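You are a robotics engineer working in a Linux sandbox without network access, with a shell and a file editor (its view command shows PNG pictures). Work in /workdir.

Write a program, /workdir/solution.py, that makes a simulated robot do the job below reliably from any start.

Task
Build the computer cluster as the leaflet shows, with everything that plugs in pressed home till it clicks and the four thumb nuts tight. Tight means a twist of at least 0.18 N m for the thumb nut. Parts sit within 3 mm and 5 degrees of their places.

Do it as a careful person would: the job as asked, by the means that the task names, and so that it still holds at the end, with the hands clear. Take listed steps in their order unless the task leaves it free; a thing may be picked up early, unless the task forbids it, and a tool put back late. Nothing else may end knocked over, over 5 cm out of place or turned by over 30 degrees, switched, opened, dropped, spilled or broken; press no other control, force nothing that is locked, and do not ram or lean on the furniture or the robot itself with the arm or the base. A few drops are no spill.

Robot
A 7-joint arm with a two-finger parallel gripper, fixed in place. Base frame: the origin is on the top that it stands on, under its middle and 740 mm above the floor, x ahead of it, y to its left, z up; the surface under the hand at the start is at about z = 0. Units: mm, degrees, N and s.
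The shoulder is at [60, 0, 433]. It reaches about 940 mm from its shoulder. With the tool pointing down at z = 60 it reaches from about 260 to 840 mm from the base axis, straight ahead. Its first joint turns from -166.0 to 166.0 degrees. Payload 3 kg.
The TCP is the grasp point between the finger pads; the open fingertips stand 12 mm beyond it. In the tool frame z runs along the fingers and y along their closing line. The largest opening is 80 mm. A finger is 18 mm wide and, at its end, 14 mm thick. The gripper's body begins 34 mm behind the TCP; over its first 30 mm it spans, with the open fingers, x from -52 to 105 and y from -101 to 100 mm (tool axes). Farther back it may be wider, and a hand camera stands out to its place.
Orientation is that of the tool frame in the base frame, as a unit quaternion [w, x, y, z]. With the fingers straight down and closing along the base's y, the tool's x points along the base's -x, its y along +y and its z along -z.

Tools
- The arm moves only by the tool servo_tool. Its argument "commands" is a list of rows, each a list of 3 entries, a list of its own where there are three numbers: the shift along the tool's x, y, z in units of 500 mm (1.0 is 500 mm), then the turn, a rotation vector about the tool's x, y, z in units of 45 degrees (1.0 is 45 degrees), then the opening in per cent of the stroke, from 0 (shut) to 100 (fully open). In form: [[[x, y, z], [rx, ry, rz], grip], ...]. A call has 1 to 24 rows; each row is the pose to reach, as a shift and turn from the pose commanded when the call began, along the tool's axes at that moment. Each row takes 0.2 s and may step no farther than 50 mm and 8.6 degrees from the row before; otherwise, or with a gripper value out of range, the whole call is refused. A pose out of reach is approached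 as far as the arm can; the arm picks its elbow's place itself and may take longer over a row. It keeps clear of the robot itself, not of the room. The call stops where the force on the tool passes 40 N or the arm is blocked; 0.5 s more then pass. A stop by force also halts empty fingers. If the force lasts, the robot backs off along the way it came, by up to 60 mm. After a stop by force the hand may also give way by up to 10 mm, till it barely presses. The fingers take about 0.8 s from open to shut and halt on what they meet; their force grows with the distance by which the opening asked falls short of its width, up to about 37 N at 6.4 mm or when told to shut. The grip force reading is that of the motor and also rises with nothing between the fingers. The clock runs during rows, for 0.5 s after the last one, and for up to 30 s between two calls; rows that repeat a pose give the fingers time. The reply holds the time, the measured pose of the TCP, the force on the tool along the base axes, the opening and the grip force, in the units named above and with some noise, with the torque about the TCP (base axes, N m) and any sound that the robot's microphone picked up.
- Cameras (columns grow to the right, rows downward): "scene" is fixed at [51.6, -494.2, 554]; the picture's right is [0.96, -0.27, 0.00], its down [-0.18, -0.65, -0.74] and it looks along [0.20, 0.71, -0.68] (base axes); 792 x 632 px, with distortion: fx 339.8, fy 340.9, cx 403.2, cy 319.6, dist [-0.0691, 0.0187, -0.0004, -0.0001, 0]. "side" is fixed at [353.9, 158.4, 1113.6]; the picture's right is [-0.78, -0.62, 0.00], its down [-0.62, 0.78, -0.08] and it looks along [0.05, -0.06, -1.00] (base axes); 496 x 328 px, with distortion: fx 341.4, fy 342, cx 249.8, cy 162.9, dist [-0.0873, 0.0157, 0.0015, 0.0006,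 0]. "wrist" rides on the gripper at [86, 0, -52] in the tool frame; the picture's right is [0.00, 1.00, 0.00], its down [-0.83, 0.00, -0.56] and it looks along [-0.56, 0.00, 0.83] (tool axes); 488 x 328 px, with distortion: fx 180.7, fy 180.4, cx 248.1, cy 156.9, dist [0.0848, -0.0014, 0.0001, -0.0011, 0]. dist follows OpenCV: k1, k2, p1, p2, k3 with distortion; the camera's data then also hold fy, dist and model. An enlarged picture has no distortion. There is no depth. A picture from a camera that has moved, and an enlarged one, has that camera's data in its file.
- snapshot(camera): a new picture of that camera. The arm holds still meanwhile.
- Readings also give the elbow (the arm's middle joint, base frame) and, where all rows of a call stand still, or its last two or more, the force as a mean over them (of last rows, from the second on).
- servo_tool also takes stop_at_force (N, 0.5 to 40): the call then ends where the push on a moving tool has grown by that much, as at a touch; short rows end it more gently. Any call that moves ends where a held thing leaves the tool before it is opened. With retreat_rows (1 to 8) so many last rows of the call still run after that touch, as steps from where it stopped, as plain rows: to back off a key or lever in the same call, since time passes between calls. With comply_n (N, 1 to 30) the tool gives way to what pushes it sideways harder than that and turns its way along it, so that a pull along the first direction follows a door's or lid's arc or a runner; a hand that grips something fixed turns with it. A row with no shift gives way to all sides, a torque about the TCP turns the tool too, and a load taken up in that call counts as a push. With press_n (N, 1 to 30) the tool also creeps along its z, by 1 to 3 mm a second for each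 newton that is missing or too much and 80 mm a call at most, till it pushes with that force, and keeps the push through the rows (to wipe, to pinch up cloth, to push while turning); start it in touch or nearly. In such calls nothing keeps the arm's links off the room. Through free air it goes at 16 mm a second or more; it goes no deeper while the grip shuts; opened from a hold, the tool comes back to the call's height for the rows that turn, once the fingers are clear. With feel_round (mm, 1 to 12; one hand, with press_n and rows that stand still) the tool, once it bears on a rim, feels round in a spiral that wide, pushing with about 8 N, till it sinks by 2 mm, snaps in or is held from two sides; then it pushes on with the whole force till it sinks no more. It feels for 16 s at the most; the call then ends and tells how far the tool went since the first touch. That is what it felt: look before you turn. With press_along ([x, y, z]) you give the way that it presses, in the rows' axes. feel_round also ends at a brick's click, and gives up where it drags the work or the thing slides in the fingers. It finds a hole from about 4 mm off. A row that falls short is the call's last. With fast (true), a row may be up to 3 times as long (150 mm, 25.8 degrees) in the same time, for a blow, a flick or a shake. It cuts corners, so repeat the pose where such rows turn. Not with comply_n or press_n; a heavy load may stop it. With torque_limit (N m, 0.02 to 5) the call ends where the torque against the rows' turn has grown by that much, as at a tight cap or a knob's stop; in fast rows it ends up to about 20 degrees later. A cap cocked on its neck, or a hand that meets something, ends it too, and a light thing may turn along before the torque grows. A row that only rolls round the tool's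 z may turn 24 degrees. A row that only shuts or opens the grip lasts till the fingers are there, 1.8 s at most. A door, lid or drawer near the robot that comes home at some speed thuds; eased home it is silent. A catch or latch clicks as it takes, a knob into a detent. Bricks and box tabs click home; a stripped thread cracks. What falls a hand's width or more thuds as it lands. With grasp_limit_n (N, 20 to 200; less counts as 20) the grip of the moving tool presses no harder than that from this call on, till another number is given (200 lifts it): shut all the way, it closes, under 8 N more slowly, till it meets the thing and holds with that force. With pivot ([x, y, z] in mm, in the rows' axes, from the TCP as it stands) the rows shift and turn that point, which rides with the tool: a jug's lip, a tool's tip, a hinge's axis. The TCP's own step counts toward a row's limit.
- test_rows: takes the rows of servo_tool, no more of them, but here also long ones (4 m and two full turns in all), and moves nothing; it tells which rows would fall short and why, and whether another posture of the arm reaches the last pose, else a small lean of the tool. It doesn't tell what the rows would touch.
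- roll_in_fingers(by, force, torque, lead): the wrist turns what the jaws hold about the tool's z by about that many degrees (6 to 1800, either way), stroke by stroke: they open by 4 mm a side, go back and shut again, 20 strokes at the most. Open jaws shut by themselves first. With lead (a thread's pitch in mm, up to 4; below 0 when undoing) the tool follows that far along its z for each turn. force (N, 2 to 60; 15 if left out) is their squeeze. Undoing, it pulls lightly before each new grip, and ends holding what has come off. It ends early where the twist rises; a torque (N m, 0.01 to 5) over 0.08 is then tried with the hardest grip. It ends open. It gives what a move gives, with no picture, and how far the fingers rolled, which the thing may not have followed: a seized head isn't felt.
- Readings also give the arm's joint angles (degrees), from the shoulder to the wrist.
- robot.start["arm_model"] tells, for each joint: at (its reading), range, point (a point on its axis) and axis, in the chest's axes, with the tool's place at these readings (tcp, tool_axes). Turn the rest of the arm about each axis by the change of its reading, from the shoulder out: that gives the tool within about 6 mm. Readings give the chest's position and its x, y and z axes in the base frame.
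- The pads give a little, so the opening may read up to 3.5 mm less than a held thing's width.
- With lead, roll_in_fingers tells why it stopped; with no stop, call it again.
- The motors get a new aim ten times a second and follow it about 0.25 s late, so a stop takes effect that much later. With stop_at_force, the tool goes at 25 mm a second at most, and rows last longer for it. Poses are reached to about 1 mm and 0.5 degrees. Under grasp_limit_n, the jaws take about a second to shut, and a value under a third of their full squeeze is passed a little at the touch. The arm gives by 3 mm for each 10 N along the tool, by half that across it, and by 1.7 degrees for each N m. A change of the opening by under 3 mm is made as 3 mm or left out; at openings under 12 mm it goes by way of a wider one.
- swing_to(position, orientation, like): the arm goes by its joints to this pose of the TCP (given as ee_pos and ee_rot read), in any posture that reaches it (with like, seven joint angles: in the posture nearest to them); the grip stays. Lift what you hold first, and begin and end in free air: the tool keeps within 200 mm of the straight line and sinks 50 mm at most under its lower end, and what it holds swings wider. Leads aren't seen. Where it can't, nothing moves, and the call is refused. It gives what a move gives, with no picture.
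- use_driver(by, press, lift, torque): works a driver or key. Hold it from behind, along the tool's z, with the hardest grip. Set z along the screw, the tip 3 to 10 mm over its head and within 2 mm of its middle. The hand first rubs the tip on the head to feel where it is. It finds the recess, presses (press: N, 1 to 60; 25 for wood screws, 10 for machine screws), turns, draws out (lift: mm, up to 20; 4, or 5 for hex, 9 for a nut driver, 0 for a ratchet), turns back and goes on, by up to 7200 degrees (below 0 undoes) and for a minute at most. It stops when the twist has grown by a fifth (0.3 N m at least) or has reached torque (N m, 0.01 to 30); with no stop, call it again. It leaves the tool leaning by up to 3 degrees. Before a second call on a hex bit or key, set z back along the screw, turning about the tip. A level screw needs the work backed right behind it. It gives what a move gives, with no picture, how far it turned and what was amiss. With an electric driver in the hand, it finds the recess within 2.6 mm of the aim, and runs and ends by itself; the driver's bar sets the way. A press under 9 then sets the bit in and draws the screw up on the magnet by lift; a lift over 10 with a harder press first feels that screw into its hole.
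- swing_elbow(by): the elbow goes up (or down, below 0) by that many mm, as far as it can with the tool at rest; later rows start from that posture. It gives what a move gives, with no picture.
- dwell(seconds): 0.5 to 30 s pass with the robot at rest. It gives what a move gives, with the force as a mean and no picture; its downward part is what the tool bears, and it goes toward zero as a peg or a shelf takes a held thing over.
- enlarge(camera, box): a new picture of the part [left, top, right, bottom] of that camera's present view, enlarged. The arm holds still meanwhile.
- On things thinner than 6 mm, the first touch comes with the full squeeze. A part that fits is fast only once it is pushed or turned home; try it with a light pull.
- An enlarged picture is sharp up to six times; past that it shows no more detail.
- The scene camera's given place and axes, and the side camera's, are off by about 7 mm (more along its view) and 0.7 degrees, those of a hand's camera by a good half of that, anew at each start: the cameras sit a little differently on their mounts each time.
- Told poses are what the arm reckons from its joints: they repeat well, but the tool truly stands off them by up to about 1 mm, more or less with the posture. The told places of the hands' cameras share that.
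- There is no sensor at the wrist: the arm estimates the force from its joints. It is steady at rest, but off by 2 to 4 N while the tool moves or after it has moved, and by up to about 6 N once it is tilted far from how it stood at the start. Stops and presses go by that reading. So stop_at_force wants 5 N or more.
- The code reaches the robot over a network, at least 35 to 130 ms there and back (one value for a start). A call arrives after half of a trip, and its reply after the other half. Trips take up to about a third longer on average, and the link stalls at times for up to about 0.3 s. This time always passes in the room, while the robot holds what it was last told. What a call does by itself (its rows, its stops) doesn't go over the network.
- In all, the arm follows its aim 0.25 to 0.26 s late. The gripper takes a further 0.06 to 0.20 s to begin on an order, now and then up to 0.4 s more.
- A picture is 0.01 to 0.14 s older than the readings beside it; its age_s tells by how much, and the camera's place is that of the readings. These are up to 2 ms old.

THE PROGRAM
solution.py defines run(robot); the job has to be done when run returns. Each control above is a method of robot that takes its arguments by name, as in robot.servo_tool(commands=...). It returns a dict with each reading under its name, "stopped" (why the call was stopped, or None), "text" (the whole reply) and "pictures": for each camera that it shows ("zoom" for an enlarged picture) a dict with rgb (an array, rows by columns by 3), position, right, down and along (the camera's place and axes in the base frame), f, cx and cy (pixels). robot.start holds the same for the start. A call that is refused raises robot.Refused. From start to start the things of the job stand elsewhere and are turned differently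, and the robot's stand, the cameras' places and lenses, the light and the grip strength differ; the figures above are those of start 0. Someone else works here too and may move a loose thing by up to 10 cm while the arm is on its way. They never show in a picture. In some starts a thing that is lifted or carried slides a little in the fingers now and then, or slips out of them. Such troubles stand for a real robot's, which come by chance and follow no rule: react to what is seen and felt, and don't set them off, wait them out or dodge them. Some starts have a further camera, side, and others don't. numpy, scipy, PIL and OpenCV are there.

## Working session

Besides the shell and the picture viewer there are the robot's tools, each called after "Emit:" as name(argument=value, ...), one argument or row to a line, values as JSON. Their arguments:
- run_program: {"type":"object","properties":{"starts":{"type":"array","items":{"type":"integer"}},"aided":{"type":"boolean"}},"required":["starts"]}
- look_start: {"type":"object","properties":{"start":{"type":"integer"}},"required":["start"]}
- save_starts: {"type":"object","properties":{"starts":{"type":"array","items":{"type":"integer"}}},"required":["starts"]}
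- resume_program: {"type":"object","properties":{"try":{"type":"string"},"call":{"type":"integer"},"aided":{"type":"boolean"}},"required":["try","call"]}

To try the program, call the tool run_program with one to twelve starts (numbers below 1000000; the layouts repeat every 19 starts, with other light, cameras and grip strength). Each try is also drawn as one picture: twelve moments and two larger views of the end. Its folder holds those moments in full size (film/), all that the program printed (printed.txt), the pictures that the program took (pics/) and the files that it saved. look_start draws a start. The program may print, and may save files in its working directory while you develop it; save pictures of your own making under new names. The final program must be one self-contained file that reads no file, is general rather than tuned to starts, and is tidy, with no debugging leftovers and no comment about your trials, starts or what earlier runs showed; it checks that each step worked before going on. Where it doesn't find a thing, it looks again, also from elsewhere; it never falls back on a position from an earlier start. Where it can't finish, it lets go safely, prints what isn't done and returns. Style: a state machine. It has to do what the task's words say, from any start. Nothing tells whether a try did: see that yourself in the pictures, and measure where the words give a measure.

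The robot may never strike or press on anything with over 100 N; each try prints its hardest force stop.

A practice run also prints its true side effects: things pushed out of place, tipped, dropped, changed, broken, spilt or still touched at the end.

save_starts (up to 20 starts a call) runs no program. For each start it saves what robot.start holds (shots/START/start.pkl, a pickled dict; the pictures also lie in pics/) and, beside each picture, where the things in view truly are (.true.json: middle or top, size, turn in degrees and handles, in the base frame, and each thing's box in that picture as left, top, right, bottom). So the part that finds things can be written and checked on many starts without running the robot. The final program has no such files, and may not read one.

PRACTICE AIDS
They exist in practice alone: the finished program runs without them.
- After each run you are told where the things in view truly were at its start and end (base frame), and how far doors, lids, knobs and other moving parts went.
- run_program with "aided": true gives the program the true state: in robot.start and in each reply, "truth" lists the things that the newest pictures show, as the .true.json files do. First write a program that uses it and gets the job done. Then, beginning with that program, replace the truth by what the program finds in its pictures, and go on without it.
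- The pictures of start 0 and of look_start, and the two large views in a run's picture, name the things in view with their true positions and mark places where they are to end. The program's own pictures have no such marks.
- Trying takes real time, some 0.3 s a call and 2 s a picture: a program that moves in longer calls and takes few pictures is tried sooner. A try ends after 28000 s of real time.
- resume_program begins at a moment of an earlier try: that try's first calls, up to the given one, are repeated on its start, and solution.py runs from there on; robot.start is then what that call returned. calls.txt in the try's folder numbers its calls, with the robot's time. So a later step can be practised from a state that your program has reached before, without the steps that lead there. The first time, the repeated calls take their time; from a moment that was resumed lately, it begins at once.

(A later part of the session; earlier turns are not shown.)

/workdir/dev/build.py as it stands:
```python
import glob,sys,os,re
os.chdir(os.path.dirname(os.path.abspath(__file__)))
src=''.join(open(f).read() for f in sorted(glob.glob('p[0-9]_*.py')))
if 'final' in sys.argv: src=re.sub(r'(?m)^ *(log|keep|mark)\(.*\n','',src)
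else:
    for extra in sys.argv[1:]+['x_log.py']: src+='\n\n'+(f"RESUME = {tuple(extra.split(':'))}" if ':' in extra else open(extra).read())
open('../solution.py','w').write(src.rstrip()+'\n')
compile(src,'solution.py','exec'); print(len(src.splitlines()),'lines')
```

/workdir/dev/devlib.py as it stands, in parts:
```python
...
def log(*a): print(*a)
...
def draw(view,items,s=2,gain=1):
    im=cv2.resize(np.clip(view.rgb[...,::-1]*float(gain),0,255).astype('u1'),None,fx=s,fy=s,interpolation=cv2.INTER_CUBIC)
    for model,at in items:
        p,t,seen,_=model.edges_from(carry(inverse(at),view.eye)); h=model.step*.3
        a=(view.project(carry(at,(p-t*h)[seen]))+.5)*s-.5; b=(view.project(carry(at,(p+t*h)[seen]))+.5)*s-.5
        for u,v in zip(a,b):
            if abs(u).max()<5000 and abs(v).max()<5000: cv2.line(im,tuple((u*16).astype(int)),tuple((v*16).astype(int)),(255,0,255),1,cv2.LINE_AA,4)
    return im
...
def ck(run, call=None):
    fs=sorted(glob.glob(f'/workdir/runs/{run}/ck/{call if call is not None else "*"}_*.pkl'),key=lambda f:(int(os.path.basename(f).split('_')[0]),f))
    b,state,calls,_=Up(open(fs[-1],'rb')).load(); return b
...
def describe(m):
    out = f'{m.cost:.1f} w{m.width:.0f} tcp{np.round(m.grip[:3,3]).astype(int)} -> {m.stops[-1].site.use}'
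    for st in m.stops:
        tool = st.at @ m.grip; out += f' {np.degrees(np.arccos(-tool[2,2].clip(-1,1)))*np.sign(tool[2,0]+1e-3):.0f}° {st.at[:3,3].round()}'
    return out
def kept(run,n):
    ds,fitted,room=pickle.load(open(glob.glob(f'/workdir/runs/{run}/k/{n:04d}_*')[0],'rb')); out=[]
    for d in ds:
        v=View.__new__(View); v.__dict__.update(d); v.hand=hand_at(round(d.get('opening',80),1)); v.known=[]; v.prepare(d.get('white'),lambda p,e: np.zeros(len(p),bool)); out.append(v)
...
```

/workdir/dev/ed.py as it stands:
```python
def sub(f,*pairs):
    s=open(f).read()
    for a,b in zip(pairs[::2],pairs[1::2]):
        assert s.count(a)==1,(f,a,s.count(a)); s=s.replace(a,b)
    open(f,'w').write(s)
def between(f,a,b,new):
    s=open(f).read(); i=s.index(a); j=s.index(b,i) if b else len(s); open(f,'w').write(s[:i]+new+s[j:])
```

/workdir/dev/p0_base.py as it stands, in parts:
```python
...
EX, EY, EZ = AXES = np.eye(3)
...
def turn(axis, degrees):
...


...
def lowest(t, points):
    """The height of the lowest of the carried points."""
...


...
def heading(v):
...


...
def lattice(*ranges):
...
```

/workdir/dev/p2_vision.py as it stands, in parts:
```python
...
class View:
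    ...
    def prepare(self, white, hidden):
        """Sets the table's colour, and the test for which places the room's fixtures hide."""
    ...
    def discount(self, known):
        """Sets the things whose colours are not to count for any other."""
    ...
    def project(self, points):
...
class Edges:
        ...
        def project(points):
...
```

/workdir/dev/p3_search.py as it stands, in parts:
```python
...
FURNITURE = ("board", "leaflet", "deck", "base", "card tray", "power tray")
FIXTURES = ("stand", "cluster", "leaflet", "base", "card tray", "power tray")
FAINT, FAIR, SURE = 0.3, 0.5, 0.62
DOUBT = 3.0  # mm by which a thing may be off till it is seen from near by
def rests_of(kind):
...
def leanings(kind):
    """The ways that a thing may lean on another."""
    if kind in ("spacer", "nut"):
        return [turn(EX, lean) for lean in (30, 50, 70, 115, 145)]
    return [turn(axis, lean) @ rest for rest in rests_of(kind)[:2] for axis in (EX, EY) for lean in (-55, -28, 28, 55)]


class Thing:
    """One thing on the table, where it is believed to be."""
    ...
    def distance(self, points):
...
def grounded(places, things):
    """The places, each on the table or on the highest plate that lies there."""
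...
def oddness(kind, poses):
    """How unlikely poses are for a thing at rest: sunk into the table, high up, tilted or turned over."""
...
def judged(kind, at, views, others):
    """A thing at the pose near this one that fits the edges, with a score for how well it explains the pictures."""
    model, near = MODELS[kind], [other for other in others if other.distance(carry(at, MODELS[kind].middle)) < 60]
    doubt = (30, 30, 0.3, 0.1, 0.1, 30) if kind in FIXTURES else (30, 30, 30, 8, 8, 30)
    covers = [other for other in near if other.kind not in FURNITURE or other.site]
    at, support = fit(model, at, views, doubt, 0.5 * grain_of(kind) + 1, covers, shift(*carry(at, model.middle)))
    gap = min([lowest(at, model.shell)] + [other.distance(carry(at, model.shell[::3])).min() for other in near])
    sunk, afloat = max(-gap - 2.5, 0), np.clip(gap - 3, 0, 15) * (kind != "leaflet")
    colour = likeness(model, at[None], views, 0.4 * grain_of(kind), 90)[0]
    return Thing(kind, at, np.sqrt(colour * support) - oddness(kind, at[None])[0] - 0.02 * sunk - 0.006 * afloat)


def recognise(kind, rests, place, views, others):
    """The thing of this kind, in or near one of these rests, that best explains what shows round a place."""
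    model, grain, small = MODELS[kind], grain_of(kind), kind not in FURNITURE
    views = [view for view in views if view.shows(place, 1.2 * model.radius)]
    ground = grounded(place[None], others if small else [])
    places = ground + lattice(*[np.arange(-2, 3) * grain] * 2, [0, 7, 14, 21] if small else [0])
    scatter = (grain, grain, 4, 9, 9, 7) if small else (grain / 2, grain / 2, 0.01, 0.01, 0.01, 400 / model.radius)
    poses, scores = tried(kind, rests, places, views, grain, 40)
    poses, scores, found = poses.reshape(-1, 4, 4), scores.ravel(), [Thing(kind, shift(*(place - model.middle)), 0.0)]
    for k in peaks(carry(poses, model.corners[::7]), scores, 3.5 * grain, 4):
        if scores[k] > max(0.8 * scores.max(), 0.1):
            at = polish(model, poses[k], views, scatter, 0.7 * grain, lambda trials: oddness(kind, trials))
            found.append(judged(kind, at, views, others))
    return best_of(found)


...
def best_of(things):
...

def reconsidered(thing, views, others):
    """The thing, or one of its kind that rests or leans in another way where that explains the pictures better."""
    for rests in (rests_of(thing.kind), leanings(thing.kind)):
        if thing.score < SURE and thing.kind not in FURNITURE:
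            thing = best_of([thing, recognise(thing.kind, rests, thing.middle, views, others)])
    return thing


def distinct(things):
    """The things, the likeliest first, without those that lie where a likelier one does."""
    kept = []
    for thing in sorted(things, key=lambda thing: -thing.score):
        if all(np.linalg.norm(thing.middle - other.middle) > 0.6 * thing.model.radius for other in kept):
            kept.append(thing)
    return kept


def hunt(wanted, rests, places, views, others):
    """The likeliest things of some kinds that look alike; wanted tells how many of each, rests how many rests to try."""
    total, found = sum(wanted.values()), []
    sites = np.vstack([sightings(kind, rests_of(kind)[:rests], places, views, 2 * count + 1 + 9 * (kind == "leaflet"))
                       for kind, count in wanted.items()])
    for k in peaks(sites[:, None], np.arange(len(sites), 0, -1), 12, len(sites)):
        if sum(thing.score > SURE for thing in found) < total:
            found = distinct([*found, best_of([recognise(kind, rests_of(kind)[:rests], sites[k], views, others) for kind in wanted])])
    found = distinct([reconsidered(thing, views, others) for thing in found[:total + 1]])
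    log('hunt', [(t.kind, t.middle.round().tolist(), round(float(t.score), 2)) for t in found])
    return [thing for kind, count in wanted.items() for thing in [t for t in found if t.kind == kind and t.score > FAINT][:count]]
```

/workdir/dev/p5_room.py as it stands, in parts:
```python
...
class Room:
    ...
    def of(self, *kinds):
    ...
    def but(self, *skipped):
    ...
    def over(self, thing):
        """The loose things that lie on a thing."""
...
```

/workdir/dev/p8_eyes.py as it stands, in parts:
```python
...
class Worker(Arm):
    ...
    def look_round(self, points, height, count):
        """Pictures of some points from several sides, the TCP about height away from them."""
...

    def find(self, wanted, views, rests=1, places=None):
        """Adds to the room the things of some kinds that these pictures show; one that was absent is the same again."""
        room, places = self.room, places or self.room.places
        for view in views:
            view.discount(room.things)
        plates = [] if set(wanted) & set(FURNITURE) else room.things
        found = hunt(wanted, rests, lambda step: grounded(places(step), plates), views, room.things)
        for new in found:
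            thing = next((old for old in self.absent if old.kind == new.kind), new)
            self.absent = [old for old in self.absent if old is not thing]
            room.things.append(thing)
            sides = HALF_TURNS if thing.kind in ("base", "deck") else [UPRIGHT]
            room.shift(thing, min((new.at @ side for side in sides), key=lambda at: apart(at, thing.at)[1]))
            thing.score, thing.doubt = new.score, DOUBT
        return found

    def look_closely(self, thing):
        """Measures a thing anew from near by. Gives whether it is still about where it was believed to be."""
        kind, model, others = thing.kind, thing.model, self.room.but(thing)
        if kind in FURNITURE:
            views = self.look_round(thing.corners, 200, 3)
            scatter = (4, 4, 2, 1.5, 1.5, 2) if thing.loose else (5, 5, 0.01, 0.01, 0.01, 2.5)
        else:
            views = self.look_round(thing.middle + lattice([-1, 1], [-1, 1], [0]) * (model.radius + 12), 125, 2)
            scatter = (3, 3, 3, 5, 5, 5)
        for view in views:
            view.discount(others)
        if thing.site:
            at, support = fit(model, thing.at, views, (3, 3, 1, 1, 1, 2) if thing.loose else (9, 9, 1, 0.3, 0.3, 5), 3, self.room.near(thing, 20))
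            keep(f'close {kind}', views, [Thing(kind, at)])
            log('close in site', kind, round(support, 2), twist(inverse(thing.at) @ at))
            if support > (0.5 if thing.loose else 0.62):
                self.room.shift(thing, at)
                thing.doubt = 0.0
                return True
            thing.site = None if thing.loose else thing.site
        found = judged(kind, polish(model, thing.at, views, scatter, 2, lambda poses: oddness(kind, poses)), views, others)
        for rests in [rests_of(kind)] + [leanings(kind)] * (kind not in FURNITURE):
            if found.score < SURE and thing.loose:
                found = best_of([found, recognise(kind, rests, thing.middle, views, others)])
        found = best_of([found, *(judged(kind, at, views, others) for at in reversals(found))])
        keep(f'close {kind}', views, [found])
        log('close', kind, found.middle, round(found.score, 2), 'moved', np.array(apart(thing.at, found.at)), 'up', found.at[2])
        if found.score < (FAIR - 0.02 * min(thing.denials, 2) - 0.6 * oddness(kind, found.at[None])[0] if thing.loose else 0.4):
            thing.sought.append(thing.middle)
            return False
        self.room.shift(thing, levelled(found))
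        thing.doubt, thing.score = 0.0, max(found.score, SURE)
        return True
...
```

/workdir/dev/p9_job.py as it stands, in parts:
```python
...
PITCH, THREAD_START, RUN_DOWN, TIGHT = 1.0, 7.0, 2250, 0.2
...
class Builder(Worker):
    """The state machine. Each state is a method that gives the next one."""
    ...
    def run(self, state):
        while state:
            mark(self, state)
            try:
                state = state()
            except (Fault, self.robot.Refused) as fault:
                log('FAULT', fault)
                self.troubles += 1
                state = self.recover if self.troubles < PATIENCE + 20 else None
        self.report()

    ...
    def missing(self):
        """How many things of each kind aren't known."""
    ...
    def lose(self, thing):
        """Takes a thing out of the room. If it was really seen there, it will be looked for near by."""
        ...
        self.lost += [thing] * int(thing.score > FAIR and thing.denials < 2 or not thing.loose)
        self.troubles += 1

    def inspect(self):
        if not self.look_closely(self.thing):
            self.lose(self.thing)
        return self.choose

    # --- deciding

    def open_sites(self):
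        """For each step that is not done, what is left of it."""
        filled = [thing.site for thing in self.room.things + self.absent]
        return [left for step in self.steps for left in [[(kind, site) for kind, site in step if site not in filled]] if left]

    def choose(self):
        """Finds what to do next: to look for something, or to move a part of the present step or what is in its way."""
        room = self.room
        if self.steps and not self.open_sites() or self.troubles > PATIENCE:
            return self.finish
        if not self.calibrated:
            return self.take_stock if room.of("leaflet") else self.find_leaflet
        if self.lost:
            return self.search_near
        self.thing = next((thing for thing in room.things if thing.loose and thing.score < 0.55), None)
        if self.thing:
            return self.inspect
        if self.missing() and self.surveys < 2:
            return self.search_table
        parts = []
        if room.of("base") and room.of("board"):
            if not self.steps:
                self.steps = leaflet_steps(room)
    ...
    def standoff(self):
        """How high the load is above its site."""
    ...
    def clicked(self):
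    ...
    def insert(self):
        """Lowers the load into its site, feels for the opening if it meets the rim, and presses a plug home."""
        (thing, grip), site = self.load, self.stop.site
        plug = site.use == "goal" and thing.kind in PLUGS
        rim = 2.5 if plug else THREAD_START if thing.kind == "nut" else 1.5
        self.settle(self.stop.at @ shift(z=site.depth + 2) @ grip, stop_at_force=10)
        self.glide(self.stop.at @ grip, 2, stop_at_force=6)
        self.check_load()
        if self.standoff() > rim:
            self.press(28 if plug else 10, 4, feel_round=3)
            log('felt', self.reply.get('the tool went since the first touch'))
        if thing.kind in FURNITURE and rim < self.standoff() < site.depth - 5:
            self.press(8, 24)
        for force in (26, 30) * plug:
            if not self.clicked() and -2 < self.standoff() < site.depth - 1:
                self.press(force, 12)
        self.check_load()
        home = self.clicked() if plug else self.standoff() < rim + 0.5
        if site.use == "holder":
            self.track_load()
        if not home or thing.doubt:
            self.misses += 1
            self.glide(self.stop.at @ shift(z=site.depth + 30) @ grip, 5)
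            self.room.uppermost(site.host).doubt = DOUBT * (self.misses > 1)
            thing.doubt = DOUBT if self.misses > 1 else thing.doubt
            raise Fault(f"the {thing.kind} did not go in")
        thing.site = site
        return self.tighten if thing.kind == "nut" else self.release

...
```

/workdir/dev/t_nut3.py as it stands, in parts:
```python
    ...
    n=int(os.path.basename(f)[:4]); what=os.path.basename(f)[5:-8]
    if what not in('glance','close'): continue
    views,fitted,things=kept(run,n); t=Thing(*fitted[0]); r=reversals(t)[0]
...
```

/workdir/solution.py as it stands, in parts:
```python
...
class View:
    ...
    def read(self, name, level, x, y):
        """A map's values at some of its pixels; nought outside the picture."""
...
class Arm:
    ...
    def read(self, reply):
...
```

```bash
cd /workdir/dev; python3 t_st.py 029 nut | cut -c1-400;  python3 t_st.py 028 nut | cut -c1-400; sed -n '/^def fit/,/^def likeness/p' p2_vision.py | head -50; cat > t_c.py <<'E'
from devlib import *
b=ck('029_start82',225); room=b.room
for n in (3,10):
    views,fitted,things=kept('029_start82',n); board=room.of('board')[0]; board.at=fitted[0][1]
    for v in views: v.discount(room.things)
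    def places(step):
        p=grounded(room.places(step),room.things); return p[board.distance(p)<15]
    t0=time.time(); f=hunt({'drive':1},6,places,views,room.things); print(time.time()-t0)
    if n==3: ims=[cv2.resize(draw(v,[(t.model,t.at) for t in f],1),(500,336),interpolation=cv2.INTER_AREA) for v in views]
cv2.imwrite('/workdir/pics/k.png',np.hstack(ims))
E
python3 t_c.py; grep -E "^hunt.*drive" ../runs/029_start82/log.txt | head -2
```

```text
('nut', 'goal') 39 fail 0
   ok first: -0.5 4.9 5.3 5.4 5.4 5.4 5.5 5.6 5.7 5.7 5.7 5.8 5.8 5.9 5.9 5.9 6.0 6.1 6.1 6.2 6.2 6.2 6.2 6.3 6.3 6.3 6.4 6.4 6.5 6.5 6.5 6.6 6.6 7.0F 7.1F 7.2F 7.2F 8.4F 10.9F
   fail: 
('nut', 'goal') 35 fail 0
   ok first: 4.0 4.5 4.6 4.8 5.2 5.2 5.2 5.3 5.4 5.5 5.6 5.6 5.6 5.7 5.8 5.8 5.9 6.0 6.0 6.0 6.1 6.1 6.1 6.3 6.4 6.4 6.4 6.5 6.5 6.5 6.6 6.7 6.9 7.1F 8.6F
   fail: 
def fit(model, at, views, doubt=FREE, reach=3.0, covers=(), frame=None):
    """Moves a model till its edges lie on the pictures' edges.

    doubt holds how far the pose may be off along and about the axes of frame (the model's own if not given),
    reach how many mm the edges are looked for; covers are things that may hide some. Gives the pose and the share of the edges that were met.
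    """
    hinge = shift(*model.middle) if frame is None else inverse(at) @ frame
    start, stiffness, support = at @ hinge, 1 / np.square(doubt), 0.0
    for part in (1.0, 0.45, 0.2):
        widths = [max(reach * part * view.scale(at[:3, 3]), 1.6) / 2 for view in views]
        found = [(Edges(model, at, view, 2.5 * width, covers), width) for view, width in zip(views, widths)]
        found = [(edges, width) for edges, width in found if edges.count > 3]
        if not found:
            return at, 0.0
        for _ in range(4):
            normal, pull = np.diag(stiffness), -stiffness * twist(inverse(start) @ at @ hinge)
            for edges, width in found:
                way, worth = edges.misses(at, width)
                slopes = edges.slopes(at, at @ hinge)
                weighted = slopes.T * (worth / width ** 2 * min(1, 40 / edges.count))
                normal, pull = normal + weighted @ slopes, pull + weighted @ way
            at = at @ hinge @ untwist(np.linalg.solve(normal, pull)) @ inverse(hinge)
        support = np.concatenate([edges.misses(at, 1.0)[1] for edges, _ in found]).mean()
    return at, float(support)


def likeness(model, poses, views, grain, samples=60):
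hunt [('drive', [142.0, 269.0, 16.0], 0.67)]
3.2723941802978516
hunt [('drive', [142.0, 269.0, 16.0], 0.69)]
2.4298312664031982
hunt [('drive', [477.0, 324.0, 10.0], 0.76), ('drive', [204.0, 253.0, 8.0], 0.62), ('power', [366.0, -400.0, 14.0], 0.6), ('drive', [330.0, 308.0, 12.0], 0.57), ('power', [145.0, 264.0, 14.0], 0.44)]
hunt [('drive', [507.0, -127.0, 19.0], 0.47), ('drive', [355.0, -106.0, 24.0], 0.27)]
```

View /workdir/pics/k.png

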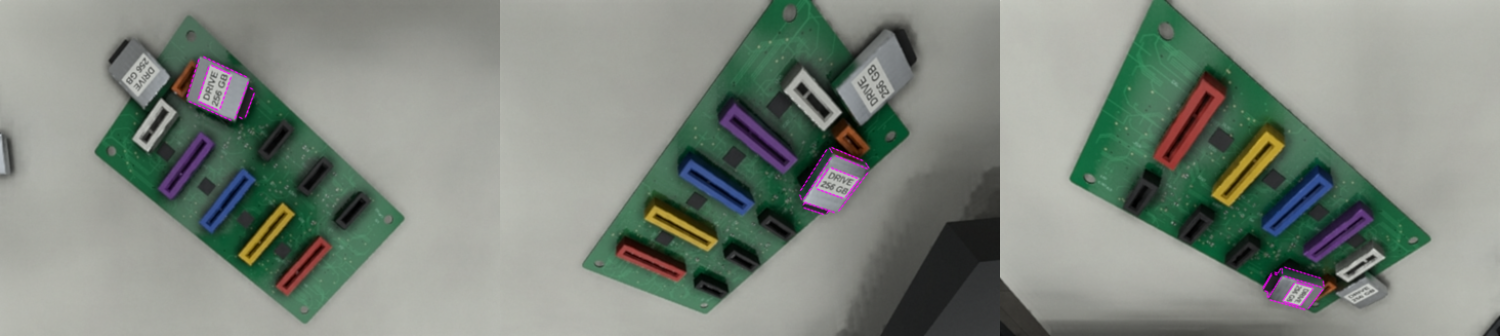

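```bash
cd /workdir/dev; cat > /tmp/e1.py <<'E'
from ed import *
sub('p3_search.py',
'''        return [turn(EX, lean) for lean in (30, 50, 70, 115, 145)]
''','''        return [turn(EX, lean) for lean in (30, 50, 70, 115, 145)]
    if kind in FURNITURE:
        return [turn(EX, along) @ turn(EY, across) for along in (-40, -20, 0, 20, 40) for across in (-14, 0, 14)]
''',
'''    places = ground + lattice(*[np.arange(-2, 3) * grain] * 2, [0, 7, 14, 21] if small else [0])
    scatter = (grain, grain, 4, 9, 9, 7) if small else (grain / 2, grain / 2, 0.01, 0.01, 0.01, 400 / model.radius)
''','''    heights, scatter = [0], (grain / 2, grain / 2, 0.01, 0.01, 0.01, 400 / model.radius)
    if small or len(rests) > 1:
        heights, scatter = np.arange(4) * (7 if small else 16), (grain, grain, 4 if small else 10, 9, 9, 7)
    places = ground + lattice(*[np.arange(-2, 3) * grain] * 2, heights)
''')
between('p3_search.py','def reconsidered','def distinct','''def reconsidered(thing, kinds, views, others):
    """The thing, or one of these kinds that rests or leans in another way where that explains the pictures better."""
    for ways in (rests_of, leanings):
        if thing.score < (FAIR if thing.kind in FURNITURE else SURE) and thing.kind not in FIXTURES:
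            thing = best_of([thing, *(recognise(kind, ways(kind), thing.middle, views, others) for kind in kinds)])
    return thing


''')
sub('p3_search.py','reconsidered(thing, views, others) for thing in found[:total + 1]','reconsidered(thing, wanted, views, others) for thing in found[:total + 1]')
E
PYTHONPATH=. python3 /tmp/e1.py; sed -n '/^BOARD/p;/"board": /,+4p;/"deck": /,+4p' p1_models.py | cut -c1-200; cat > t_a.py <<'E'
from devlib import *
ims=[]
for run,call,n in [('029_start76',288,11),('029_start80',217,17),('029_start80',217,18),('029_start80',217,19)][int(sys.argv[1])::2]:
    b=ck(run,call); room=b.room; views,fitted,things=kept(run,n); mid=Thing(*fitted[0]).middle
    for v in views: v.prepare(v.white,room.hidden); v.discount(room.things)
    def places(step):
        p=room.places(step); return grounded(p[np.linalg.norm((p-mid)[:,:2],axis=1)<190],[])
    t0=time.time()
    f=(hunt({'board':1},1,places,views,room.things)+[None])[0] if n in(11,17) else reconsidered(judged('board',fitted[0][1],views,room.things),['board'],views,room.things)
    if f: print(run,n,round(f.score,2),f.middle,f.at[2],heading(f.at[:,0]),oddness('board',f.at[None]),time.time()-t0)
    ims+=[cv2.resize(draw(v,[(f.model,f.at)] if f else [],1),(400,269),interpolation=cv2.INTER_AREA) for v in sorted(views,key=lambda v:np.linalg.norm(v.project(f.middle if f else mid)-v.size/2))[:2]]
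cv2.imwrite(f'/tmp/k{sys.argv[1]}.png',np.hstack(ims))
E
(python3 t_a.py 0 > /tmp/a.txt 2>&1 & python3 t_a.py 1 > /tmp/b.txt 2>&1; wait); cat /tmp/a.txt /tmp/b.txt; python3 -c "
import cv2,numpy as np;cv2.imwrite('/workdir/pics/k.png',np.vstack([cv2.imread(f'/tmp/k{i}.png') for i in (0,1)]))"
```

```text
BOARD_SEAT, STUD_TOP, BOARD_TOP, SOCKET_TOP, HOLDER_TOP, DECK_TOP = 16.0, 90.0, 1.6, 11.6, 14.0, 3.0
    "board": board_model(), "deck": deck_model(), "base": base_model(),
    "board": board_model(), "deck": deck_model(), "base": base_model(),
    "card tray": card_tray_model(), "power tray": power_tray_model(), "leaflet": leaflet_model(),
    "card tray": card_tray_model(), "power tray": power_tray_model(), "leaflet": leaflet_model(),
    "table": Model([Solid(about(0, TABLE[0]), (WALL - TABLE[1], WALL), z, edges=z == 0) for z in ((-20, 0), 0)], 15),
    "table": Model([Solid(about(0, TABLE[0]), (WALL - TABLE[1], WALL), z, edges=z == 0) for z in ((-20, 0), 0)], 15),
    "cluster": Model([Solid((-111, 111), (-61, 61), (0, 72))], 12),
    "cluster": Model([Solid((-111, 111), (-61, 61), (0, 72))], 12),
    "stand": Model([Solid((-180, 147), (-127, 217), (68, 100)), Solid((-200, -180), (-127, 217), (100, 900))], 12),
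    "stand": Model([Solid((-180, 147), (-127, 217), (68, 100)), Solid((-200, -180), (-127, 217), (100, 900))], 12),
hunt [('board', [468.0, 61.0, 63.0], 0.53)]
029_start76 11 0.53 [468.47  60.98  63.48] [-0.41  0.    0.91 58.2 ] -135.16931942120715 [0.06] 27.229081392288208
029_start80 18 0.68 [315.72 372.64  61.77] [-0.41 -0.    0.91 56.49] -91.15506252985743 [0.06] 3.580784320831299
hunt [('board', [313.0, 372.0, 59.0], 0.51)]
029_start80 17 0.51 [313.46 372.23  58.94] [-0.4  -0.    0.92 53.63] -90.89967901943915 [0.06] 33.048022985458374
029_start80 19 0.67 [315.54 372.52  61.36] [-0.41 -0.    0.91 56.07] -91.12480988547732 [0.06] 3.641205072402954
```

View /workdir/pics/k.png

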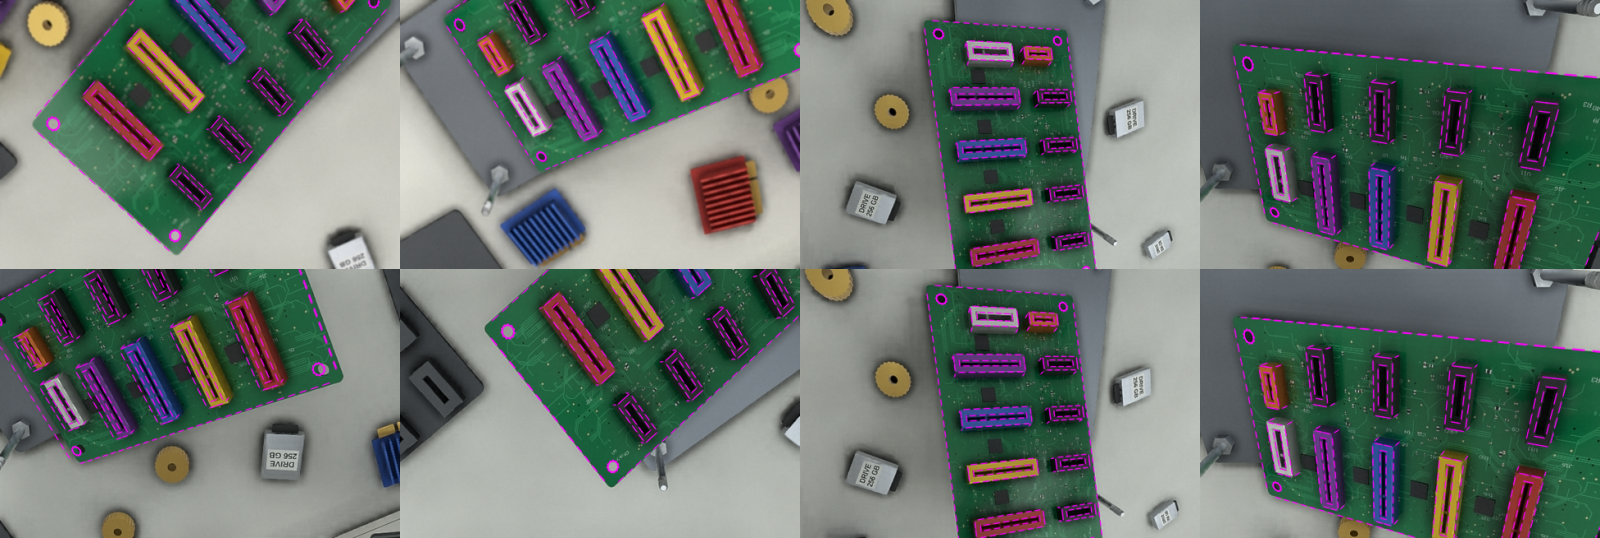

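```bash
cd /workdir/dev; cat > /tmp/e1.py <<'E'
from ed import *
sub('p3_search.py',
'[turn(EX, along) @ turn(EY, across) for along in (-40, -20, 0, 20, 40) for across in (-14, 0, 14)]','[turn(EX, roll) @ turn(EY, pitch) for roll in (-44, -22, 0, 22, 44) for pitch in (-20, 0, 20)]',
'''    gap = min([lowest(at, model.shell)]''','''    if kind == "nut" and at[2, 2] < -0.7:  # the boss of an upturned nut hardly shows against its head
        support = min(1.45 * support, 1)
    gap = min([lowest(at, model.shell)]''',
'def hunt(wanted, rests, places, views, others):','def hunt(wanted, rests, places, views, others, least):',
't.kind == kind and t.score > FAINT][:count]]','t.kind == kind and t.score > least][:count]]',
'FAINT, FAIR, SURE = 0.3, 0.5, 0.62','FAINT, FAIR, LIKELY, SURE = 0.3, 0.5, 0.55, 0.62')
sub('p8_eyes.py',
'def find(self, wanted, views, rests=1, places=None):','def find(self, wanted, views, rests=1, places=None, least=FAINT):',
'plates), views, room.things)','plates), views, room.things, least)')
between('p8_eyes.py','    def look_closely','        if thing.site:\n            at, support','''    def look_closely(self, thing):
        if thing.kind in FURNITURE:
            return self.look_round(thing.corners, 200, 3)
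        return self.look_round(thing.middle + lattice([-1, 1], [-1, 1], [0]) * (thing.model.radius + 12), 125, 2)

    def measure(self, thing, views):
        """Measures a thing anew in close pictures. Gives whether it is still about where it was believed to be."""
        kind, model, others = thing.kind, thing.model, self.room.but(thing)
        scatter = (3, 3, 3, 5, 5, 5) if kind not in FURNITURE else (4, 4, 2, 1.5, 1.5, 2) if thing.loose else (5, 5, 0.01, 0.01, 0.01, 2.5)
        for view in views:
            view.discount(others)
''')
sub('p8_eyes.py','''        for rests in [rests_of(kind)] + [leanings(kind)] * (kind not in FURNITURE):
            if found.score < SURE and thing.loose:
                found = best_of([found, recognise(kind, rests, thing.middle, views, others)])
''','''        for rests, enough in ((rests_of(kind), SURE), (leanings(kind), LIKELY if kind in FURNITURE else SURE)):
            if found.score < enough and thing.loose:
                found = best_of([found, recognise(kind, rests, thing.middle, views, others)])
''')
between('p9_job.py','    def inspect','    # --- deciding','''    def inspect(self):
        """Looks at a thing from near by. On a plate it also looks for the parts that are missing."""
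        def places(step):
            found = grounded(self.room.places(step), [thing])
            return found[thing.distance(found) < 15]

        thing, views = self.thing, self.look_closely(self.thing)
        if not self.measure(thing, views):
            self.lose(thing)
        elif thing.kind in FURNITURE:
            for kind, count in self.missing().items():
                if kind not in FURNITURE:
                    self.find({kind: count}, views, len(rests_of(kind)), places, LIKELY)
        return self.choose

''')
sub('p9_job.py','thing.loose and thing.score < 0.55','thing.loose and thing.score < LIKELY',
'''        home = self.clicked() if plug else self.standoff() < rim + 0.5
''','''        threadless = thing.kind == "nut" and self.standoff() < THREAD_START / 3
        home = self.clicked() if plug else self.standoff() < rim + 0.5 and not threadless
''',
'''                log('FAULT', fault)
''','''                print(f"Trouble: {fault}.")
                log('FAULT', fault)
''')
E
PYTHONPATH=. python3 /tmp/e1.py; grep -n "look_closely\|hunt(" p*.py | cut -c1-120; sed -i "s/if what not in('glance','close')/if what!='close'/" t_nut3.py; (python3 t_nut3.py 029_start88 029_start78 029_start83 029_start85 028_start68 > /tmp/a.txt 2>&1 &  python3 t_nut3.py 029_start86 029_start87 029_start91 029_start92 029_start94 029_start80 > /tmp/b.txt 2>&1; wait); cat /tmp/a.txt /tmp/b.txt
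cat > t_b.py <<'E'
from devlib import *
b=ck('029_start80',217); room=b.room; views,fitted,things=kept('029_start80',18)
for v in views: v.prepare(v.white,room.hidden)
t=b.absent.pop(); b.lost=[]; room.things.append(t); t.at=fitted[0][1]; print(b.measure(t,views)); 
for o in room.things: o.doubt=0
t0=time.time(); s=b.choose(); print(s.__name__,b.thing.kind,describe(b.move),time.time()-t0, [o.kind for o in room.over(t)])
E
python3 t_b.py; cat x_exp.py | head -20
```

```text
p3_search.py:199:def hunt(wanted, rests, places, views, others, least):
p8_eyes.py:122:        found = hunt(wanted, rests, lambda step: grounded(places(step), plates), views, room.things, leas
p8_eyes.py:132:    def look_closely(self, thing):
p9_job.py:156:        thing, views = self.thing, self.look_closely(self.thing)
88 c259:85/77 c260:78/71 c261:82/70 c262:82/73 c403:77/84
78 c301:79/70 c307:66/73 c318:80/69 c328:77/68 c338:82/74
83 c381:77/69 c392:86/76 c402:85/75 c412:87/78
85 c212:78/70 c213:87/78 c214:84/74 c215:86/73 c338:82/72
68 c3:76/67(up0.7) c336:85/71 c347:76/69 c357:71/63 c367:44/53(up0.0) c373:79/59(up-1.0) c374:83/60(up-1.0) c375:-2/-5
86 c323:80/71 c333:85/73 c343:84/72 c353:79/72 c359:84/74
87 c327:77/63 c338:86/81 c348:84/61(up-0.0) c354:75/54(up0.0) c360:77/70(up0.7) c365:83/72 c375:83/74
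91 c288:78/70 c416:86/79 c422:81/66 c432:77/52(up0.0) c438:72/62 c448:79/56(up-0.0) c454:78/56(up0.0) c460:80/69
92 c204:86/77 c205:88/79 c206:89/78 c207:79/68 c216:80/70 c365:86/79 c369:74/65
94 c312:79/70 c323:80/72 c333:88/78 c343:77/72 c347:84/76
80 c26:67/66 c27:82/75 c28:75/64 c29:79/70 c83:69/62 c112:78/72 c118:82/73 c120:76/66 c122:75/68 c128:82/71 c130:73/67 c139:78/74(up0.7) c210:78/69
close board [315.72 372.64  61.77] 0.68 moved [38.27 20.51] up [-0.41 -0.    0.91 56.49]
True
pick board 3.8 w13 tcp[ 8 -2 18] -> goal 26° [316. 375.  56.] 10° [282. 350.  15.] 0.7832310199737549 []
def experiment(b):
    def show(name, look=True):
        r = b.reply; nut = None
        if look:
            t = b.robot.robot.snapshot(camera='wrist').get('truth') or []
            t = t['things'] if isinstance(t, dict) else t
            nut = [(x['yaw'], x['centre'], x['tilt']) for x in t if 'nut' in x['name'] and x['centre'][2] > 50]
        log(name, 'off', b.standoff()[[2, 5]], 'Tz', r['torque'][2], 'w', r['grip_width'], (r['stopped'] or '')[:30], r.get('heard'), nut)
    def roll(by, lead=0.0, pace=23, **how):
        n = int(np.ceil(abs(by) / pace))
        b.rows([[0, 0, lead * by / 360 * k / n, 0, 0, by * k / n] for k in range(1, n + 1)], **how)
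    for stroke in range(14):
        b.set_jaws(33)
        roll(-150 - b.q[6])
        b.set_jaws(0)
        if stroke > 6: show('before')
        roll(250, 1.0, torque_limit=0.25)
        if stroke > 6: show('after')
        if b.reply['stopped'] and stroke > 6: break
    b.set_jaws(33); roll(-120); show('open'); b.set_jaws(0); show('shut')
```

```bash
cd /workdir/dev; cat > /tmp/e1.py <<'E'
from ed import *
sub('p3_search.py','np.arange(4) * (7 if small else 16), (grain, grain, 4 if small else 10, 9, 9, 7)','range(0, 22, 7) if small else range(0, 90, 22), (grain, grain, 4 if small else 12, 9, 9, 7)')
E
PYTHONPATH=. python3 /tmp/e1.py; sed -n '/^def recognise/,/return best_of/p' p3_search.py; cat > t_c.py <<'E'
from devlib import *
b=ck('029_start82',225); room=b.room
views,fitted,things=kept('029_start82',3); b.thing=room.of('board')[0]; b.look_closely=lambda t:views
for v in views: v.prepare(v.white,room.hidden)
print(b.missing()); b.inspect(); print(b.missing(),[(t.kind,t.middle) for t in room.over(b.thing)])
E
sed -i "s/places,views,room.things)+\[None\]/places,views,room.things,FAINT)+[None]/" t_a.py
(python3 t_c.py > /tmp/a.txt 2>&1; python3 t_a.py 0 >> /tmp/a.txt 2>&1 & python3 t_a.py 1 > /tmp/b.txt 2>&1; wait); cat /tmp/a.txt /tmp/b.txt
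cat > x_lim.py <<'E'
LIMITS = (6, 45)
E
python3 build.py x_lim.py 029_start76:288; ls ../runs/029_start76/ck | grep "^288_"
```

```text
def recognise(kind, rests, place, views, others):
    """The thing of this kind, in or near one of these rests, that best explains what shows round a place."""
    model, grain, small = MODELS[kind], grain_of(kind), kind not in FURNITURE
    views = [view for view in views if view.shows(place, 1.2 * model.radius)]
    ground = grounded(place[None], others if small else [])
    heights, scatter = [0], (grain / 2, grain / 2, 0.01, 0.01, 0.01, 400 / model.radius)
    if small or len(rests) > 1:
        heights, scatter = range(0, 22, 7) if small else range(0, 90, 22), (grain, grain, 4 if small else 12, 9, 9, 7)
    places = ground + lattice(*[np.arange(-2, 3) * grain] * 2, heights)
    poses, scores = tried(kind, rests, places, views, grain, 40)
    poses, scores, found = poses.reshape(-1, 4, 4), scores.ravel(), [Thing(kind, shift(*(place - model.middle)), 0.0)]
    for k in peaks(carry(poses, model.corners[::7]), scores, 3.5 * grain, 4):
        if scores[k] > max(0.8 * scores.max(), 0.1):
            at = polish(model, poses[k], views, scatter, 0.7 * grain, lambda trials: oddness(kind, trials))
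            found.append(judged(kind, at, views, others))
    return best_of(found)
Counter({'drive': 1})
close board [121.32 332.39   5.19] 0.69 moved [0.24 0.25] up [-0.   -0.    1.   -0.61]
hunt [('drive', [142.0, 269.0, 16.0], 0.67)]
Counter() [('drive', array([203.63, 253.11,   7.98])), ('drive', array([142.43, 269.31,  16.29]))]
hunt [('board', [468.0, 61.0, 63.0], 0.53), ('board', [522.0, 112.0, 38.0], 0.16)]
029_start76 11 0.53 [468.48  60.97  63.47] [-0.41 -0.    0.91 58.2 ] -135.17178521241135 [0.06] 35.979716300964355
029_start80 18 0.67 [315.72 372.64  61.77] [-0.41 -0.    0.91 56.49] -91.15478687629818 [0.06] 4.069156646728516
hunt [('board', [313.0, 372.0, 59.0], 0.51)]
029_start80 17 0.51 [313.46 372.22  58.96] [-0.4  -0.    0.92 53.65] -90.89560909118873 [0.06] 31.893110752105713
029_start80 19 0.67 [315.54 372.52  61.36] [-0.41 -0.    0.91 56.07] -91.12291791057321 [0.06] 4.4957497119903564
2598 lines
288_273.80_0010.pkl
```

Emit:
resume_program(
  try="029_start76",
  call=288,
)

```text
start 76: the program ran to its end; ended at 332 s after 36 calls; force stops 0; side effects: none; picture: runs/030_start76/film.png
truly, at the start (base frame, mm): carrier board middle [629.0, 271.0, 6.0], turned -137.0 degrees; spacer tube middle [274.0, 39.0, 30.0], turned 78.0 degrees; spacer tube middle [469.0, -354.0, 30.0], turned -46.0 degrees; spacer tube middle [517.0, -157.0, 30.0], turned 167.0 degrees; spacer tube middle [430.0, -266.0, 7.0], turned 49.0 degrees; fan deck middle [190.0, -113.0, 12.0], turned -142.0 degrees; red computer card middle [587.0, -33.0, 8.0], turned -149.0 degrees; plug-in drive middle [360.0, 223.0, 5.0], turned -63.0 degrees; yellow computer card middle [648.0, 67.0, 15.0], turned 54.0 degrees; plug-in drive middle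 [417.0, 293.0, 5.0], turned 65.0 degrees; blue computer card middle [455.0, -101.0, 8.0], turned 140.0 degrees; plug-in drive middle [520.0, 324.0, 5.0], turned 14.0 degrees; purple computer card middle [636.0, 31.0, 8.0], turned 139.0 degrees; plug-in drive middle [873.0, 75.0, 5.0], turned 134.0 degrees; power module middle [368.0, -331.0, 10.0], turned -32.0 degrees; plug-in fuse middle [78.0, -242.0, 3.0], turned -178.0 degrees
truly, at the end (base frame, mm): carrier board middle [468.0, 61.0, 62.0], turned -135.0 degrees; spacer tube middle [274.0, 39.0, 30.0], turned 78.0 degrees; spacer tube middle [469.0, -354.0, 30.0], turned -46.0 degrees; spacer tube middle [517.0, -157.0, 30.0], turned 167.0 degrees; spacer tube middle [430.0, -266.0, 7.0], turned 49.0 degrees; fan deck middle [190.0, -113.0, 12.0], turned -142.0 degrees; red computer card middle [587.0, -33.0, 8.0], turned -149.0 degrees; plug-in drive middle [360.0, 223.0, 5.0], turned -63.0 degrees; yellow computer card middle [648.0, 67.0, 15.0], turned 54.0 degrees; plug-in drive middle [417.0, 293.0, 5.0], turned 65.0 degrees; blue computer card middle [455.0, -101.0, 8.0], turned 140.0 degrees; plug-in drive middle [520.0, 324.0, 5.0], turned 14.0 degrees; purple computer card middle [636.0, 31.0, 8.0], turned 139.0 degrees; plug-in drive middle [873.0, 75.0, 5.0], turned 134.0 degrees; power module middle [368.0, -331.0, 10.0], turned -32.0 degrees; plug-in fuse middle [78.0, -242.0, 3.0], turned -178.0 degrees
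Not done: 1 x board not built in; 1 x red not built in; 1 x yellow not built in; 1 x blue not built in; 1 x purple not built in; 4 x drive not built in; 1 x fuse not built in; 1 x power not built in; 4 x spacer not built in; 1 x deck not built in; 4 x nut not built in
```

```bash
cd /workdir/dev; cut -c1-170 ../runs/030_start76/log.txt | grep -v travel
```

```text
resumed /workdir/runs/029_start76/ck/288_273.80_0010.pkl
== search_near call 288 t 274 wall 284 cpu 1 98MB
[1] hunt [('board', [468.0, 61.0, 62.0], 0.58), ('board', [522.0, 111.0, 26.0], 0.16)]
== choose call 315 t 298 wall 348 cpu 26 158MB
== inspect call 315 t 298 wall 348 cpu 26 158MB
[2] close board [468.28  61.11  61.65] 0.66 moved [0.59 0.21] up [-0.42  0.    0.91 56.38]
== choose call 324 t 332 wall 381 cpu 28 158MB
EARLY STOP
```

```bash
cd /workdir/dev; cat > x_lim.py <<'E'
LIMITS = (12, 45)
plain_release = Builder.release
def release(self):
    plain_release(self)
    self.troubles += 100 * bool(self.room.of("board")[0].site)
    return self.choose
Builder.release = release
E
python3 build.py x_lim.py 029_start76:288
```

```text
2604 lines
```

Emit:
resume_program(
  try="029_start76",
  call=288,
)

```text
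start 76: the program ran to its end; ended at 383 s after 73 calls; force stops 0; side effects: none; picture: runs/031_start76/film.png
truly, at the start (base frame, mm): carrier board middle [629.0, 271.0, 6.0], turned -137.0 degrees; spacer tube middle [274.0, 39.0, 30.0], turned 78.0 degrees; spacer tube middle [469.0, -354.0, 30.0], turned -46.0 degrees; spacer tube middle [517.0, -157.0, 30.0], turned 167.0 degrees; spacer tube middle [430.0, -266.0, 7.0], turned 49.0 degrees; fan deck middle [190.0, -113.0, 12.0], turned -142.0 degrees; red computer card middle [587.0, -33.0, 8.0], turned -149.0 degrees; plug-in drive middle [360.0, 223.0, 5.0], turned -63.0 degrees; yellow computer card middle [648.0, 67.0, 15.0], turned 54.0 degrees; plug-in drive middle [417.0, 293.0, 5.0], turned 65.0 degrees; blue computer card middle [455.0, -101.0, 8.0], turned 140.0 degrees; plug-in drive middle [520.0, 324.0, 5.0], turned 14.0 degrees; purple computer card middle [636.0, 31.0, 8.0], turned 139.0 degrees; plug-in drive middle [873.0, 75.0, 5.0], turned 134.0 degrees; power module middle [368.0, -331.0, 10.0], turned -32.0 degrees; plug-in fuse middle [78.0, -242.0, 3.0], turned -178.0 degrees
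truly, at the end (base frame, mm): carrier board middle [447.0, 47.0, 22.0], turned -135.0 degrees; spacer tube middle [274.0, 39.0, 30.0], turned 78.0 degrees; spacer tube middle [469.0, -354.0, 30.0], turned -46.0 degrees; spacer tube middle [517.0, -157.0, 30.0], turned 167.0 degrees; spacer tube middle [430.0, -266.0, 7.0], turned 49.0 degrees; fan deck middle [190.0, -113.0, 12.0], turned -142.0 degrees; red computer card middle [587.0, -33.0, 8.0], turned -149.0 degrees; plug-in drive middle [360.0, 223.0, 5.0], turned -63.0 degrees; yellow computer card middle [648.0, 67.0, 15.0], turned 54.0 degrees; plug-in drive middle [417.0, 293.0, 5.0], turned 65.0 degrees; blue computer card middle [455.0, -101.0, 8.0], turned 140.0 degrees; plug-in drive middle [520.0, 324.0, 5.0], turned 14.0 degrees; purple computer card middle [636.0, 31.0, 8.0], turned 139.0 degrees; plug-in drive middle [873.0, 75.0, 5.0], turned 134.0 degrees; power module middle [368.0, -331.0, 10.0], turned -32.0 degrees; plug-in fuse middle [78.0, -242.0, 3.0], turned -178.0 degrees
Not done: 1 x red not built in; 1 x yellow not built in; 1 x blue not built in; 1 x purple not built in; 4 x drive not built in; 1 x fuse not built in; 1 x power not built in; 4 x spacer not built in; 1 x deck not built in; 4 x nut not built in
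```

```bash
cd /workdir/dev; cut -c1-150 ../runs/031_start76/log.txt | grep -v travel | tail -32
```

```text
resumed /workdir/runs/029_start76/ck/288_273.80_0010.pkl
== search_near call 288 t 274 wall 0 cpu 1 98MB
[1] hunt [('board', [468.0, 61.0, 62.0], 0.58), ('board', [418.0, 10.0, 21.0], 0.16)]
== choose call 315 t 298 wall 67 cpu 28 159MB
== inspect call 315 t 298 wall 67 cpu 28 159MB
[2] close board [468.31  61.13  61.62] 0.64 moved [0.63 0.23] up [-0.42  0.    0.91 56.35]
== choose call 324 t 334 wall 98 cpu 29 159MB
== pick call 324 t 334 wall 99 cpu 30 159MB
PICK board 3.2 w13 tcp[ 8 -2 16] -> goal -25° [470.  63.  56.] 0° [447.  48.  16.]
[3] glance board 0.79 [-0.33 -0.12  0.18] [-0.12 -0.13  0.1 ]
at grip [-0.83 -0.61  0.24 -0.23  0.13 -0.47]
[4] note board 0.62 [-0.    0.01 -0.   -0.07  0.    0.02] 12.8
== lift call 337 t 350 wall 118 cpu 31 207MB
[5] load board 0.96 [-0.  0. -0.] 12.8 
[6] note board 0.75 [-0.09  0.06  0.06 -0.22  0.24  0.1 ] 12.8
== bring call 340 t 353 wall 127 cpu 32 235MB
== align call 343 t 360 wall 140 cpu 33 235MB
[7] load board 0.95 [ 0. -0.  0.] 12.8 
[8] glance base 0.61 [-0.08 -0.14  0.21] [-0.03 -0.    0.04]
[9] load board 0.95 [0. 0. 0.] 12.8 
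[10] glance base 0.75 [ 0.17 -0.06  0.01] [-0.04  0.   -0.  ]
== insert call 355 t 370 wall 162 cpu 35 235MB
   standoff [ 0.05 -0.23  0.52] [0.6, -0.2, 0.0]
   standoff [ 0.05 -0.23  0.52] [0.6, -0.2, 0.0]
   standoff [ 0.05 -0.23  0.52] [0.6, -0.2, 0.0]
== release call 359 t 380 wall 177 cpu 35 235MB
opened [ 0.26 -0.13 -0.48] [0.8, -0.2, 0.9]
== choose call 361 t 383 wall 180 cpu 35 235MB
EARLY STOP
```

```bash
cd /workdir/dev; (timeout 250 python3 t_stock.py 029_start82 029_start91 > /tmp/a.txt 2>&1 &  timeout 250 python3 t_stock.py 029_start87 029_start83 > /tmp/b.txt 2>&1; wait); grep -hv "^hunt" /tmp/a.txt /tmp/b.txt; python3 build.py final; cat > /tmp/lint.py <<'E'
import ast,re,builtins
src=open('/workdir/solution.py').read(); tree=ast.parse(src)
words=re.findall(r'[A-Za-z_]\w*',src)
from collections import Counter
c=Counter(words)
for n in ast.walk(tree):
    if isinstance(n,(ast.FunctionDef,ast.ClassDef)) and c[n.name]<2 and not n.name.startswith('__'): print('unused def',n.name)
    if isinstance(n,ast.FunctionDef):
        st={x.id for x in ast.walk(n) if isinstance(x,ast.Name) and isinstance(x.ctx,ast.Store)}|{a.arg for a in n.args.args}
        ld={x.id for x in ast.walk(n) if isinstance(x,ast.Name) and isinstance(x.ctx,ast.Load)}
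        if st-ld-{'_','self'}: print(n.name,'unused',st-ld-{'_','self'})
    if isinstance(n,ast.Attribute) and isinstance(n.ctx,ast.Store) and c[n.attr]<2: print('attr',n.attr)
top={x.id for n in tree.body if isinstance(n,ast.Assign) for x in ast.walk(n) if isinstance(x,ast.Name) and isinstance(x.ctx,ast.Store)}
imports={(a.asname or a.name) for n in tree.body if isinstance(n,(ast.Import,ast.ImportFrom)) for a in n.names}
print('unused top',[t for t in top|imports if c[t]<2])
defined={x.id for x in ast.walk(tree) if isinstance(x,ast.Name) and isinstance(x.ctx,ast.Store)}|{a.arg for n in ast.walk(tree) if isinstance(n,ast.arguments) for a in n.args+n.kwonlyargs+[x for x in (n.vararg,n.kwarg) if x]}|{n.name for n in ast.walk(tree) if isinstance(n,(ast.FunctionDef,ast.ClassDef,ast.ExceptHandler))}|imports|set(dir(builtins))
print('undefined',{x.id for x in ast.walk(tree) if isinstance(x,ast.Name)}-defined)
print('long',[(i+1,len(l)) for i,l in enumerate(src.split('\n')) if len(l)>135])
print([l.strip() for l in src.split('\n') if re.search(r'\b(log|keep|mark|describe|print|open|pickle)\(',l)])
E
python3 /tmp/lint.py
```

```text
029_start82 61 120s {}
deck 0.57/0.63; base 0.50/0.53; card  0.74/0.74; power 0.60/0.67; red 0.76/0.81; yello 0.74/0.75; blue 0.69/0.68; purpl 0.74/0.75; nut 0.75/0.83; nut 0.72/0.77; nut 0.70/0.75; nut 0.70/0.80; fuse 0.66/0.72; drive 0.78/0.76 !3; drive 0.62/0.62; drive 0.56/0.57; drive 0.50/0.62 !64; power 0.51/0.60; space 0.67/0.68; space 0.63/0.77 !4; space 0.62/0.71; space 0.62/0.64; 
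029_start91 56 72s {}
deck 0.62/0.60; base 0.58/0.59; card  0.63/0.75 !48; power 0.72/0.71; red 0.66/0.71; yello 0.76/0.75; blue 0.78/0.71; purpl 0.70/0.68; nut 0.86/0.86; nut 0.81/0.76; nut 0.78/0.79; nut 0.74/0.73; fuse 0.71/0.75; drive 0.69/0.66; drive 0.67/0.68; drive 0.63/0.69; drive 0.58/0.57; power 0.71/0.70; space 0.91/0.84; space 0.87/0.76; space 0.81/0.79; space 0.76/0.68; 
029_start87 58 142s {}
deck 0.51/0.57 !3; base 0.53/0.55; card  0.69/0.75; power 0.62/0.61; red 0.62/0.70 !14; yello 0.65/0.67; blue 0.66/0.74 !5; purpl 0.74/0.75; nut 0.72/0.68; nut 0.67/0.64 !4 up-1.0; nut 0.67/0.74 !4; nut 0.62/0.56 !5 up-0.8; fuse 0.63/0.74 !5; drive 0.63/0.66; drive 0.61/0.65; drive 0.61/0.69; drive 0.60/0.65; power 0.67/0.64; space 0.70/0.65 !10; space 0.68/0.77 !3; space 0.66/0.63 !3; space 0.64/0.63; 
029_start83 57 82s {}
deck 0.61/0.64; base 0.57/0.59; card  0.79/0.79; power 0.71/0.73; red 0.67/0.73 !5; yello 0.72/0.74; blue 0.75/0.77 !4; purpl 0.78/0.78; nut 0.86/0.87; nut 0.86/0.85; nut 0.85/0.83; nut 0.76/0.81; fuse 0.73/0.78; drive 0.65/0.67; drive 0.64/0.62; drive 0.64/0.74 !4; drive 0.57/0.55; power 0.64/0.66; space 0.93/0.91; space 0.83/0.83; space 0.79/0.78; space 0.66/0.67; 
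2498 lines
survey unused {'row'}
note_load unused {'before', 'support'}
track_load unused {'before'}
unused top ['LEVEL']
undefined set()
long [(578, 142), (688, 146), (1230, 136), (1286, 137), (1701, 136), (1913, 136), (1954, 139), (1958, 146), (2210, 139)]
['return cv2.GaussianBlur(np.log(self.reduced(level) + 40), (0, 0), 0.7 if level == 0 else 0.3)', 'colour = np.exp((weights * np.log(shares + 0.05)).sum(0) / (weights.sum(0) + 1e-3)) - 0.05', 'print(f"Trouble: {fault}.")', 'print("Not done: " + "; ".join(flaws) if flaws else "The cluster is built.")']
```

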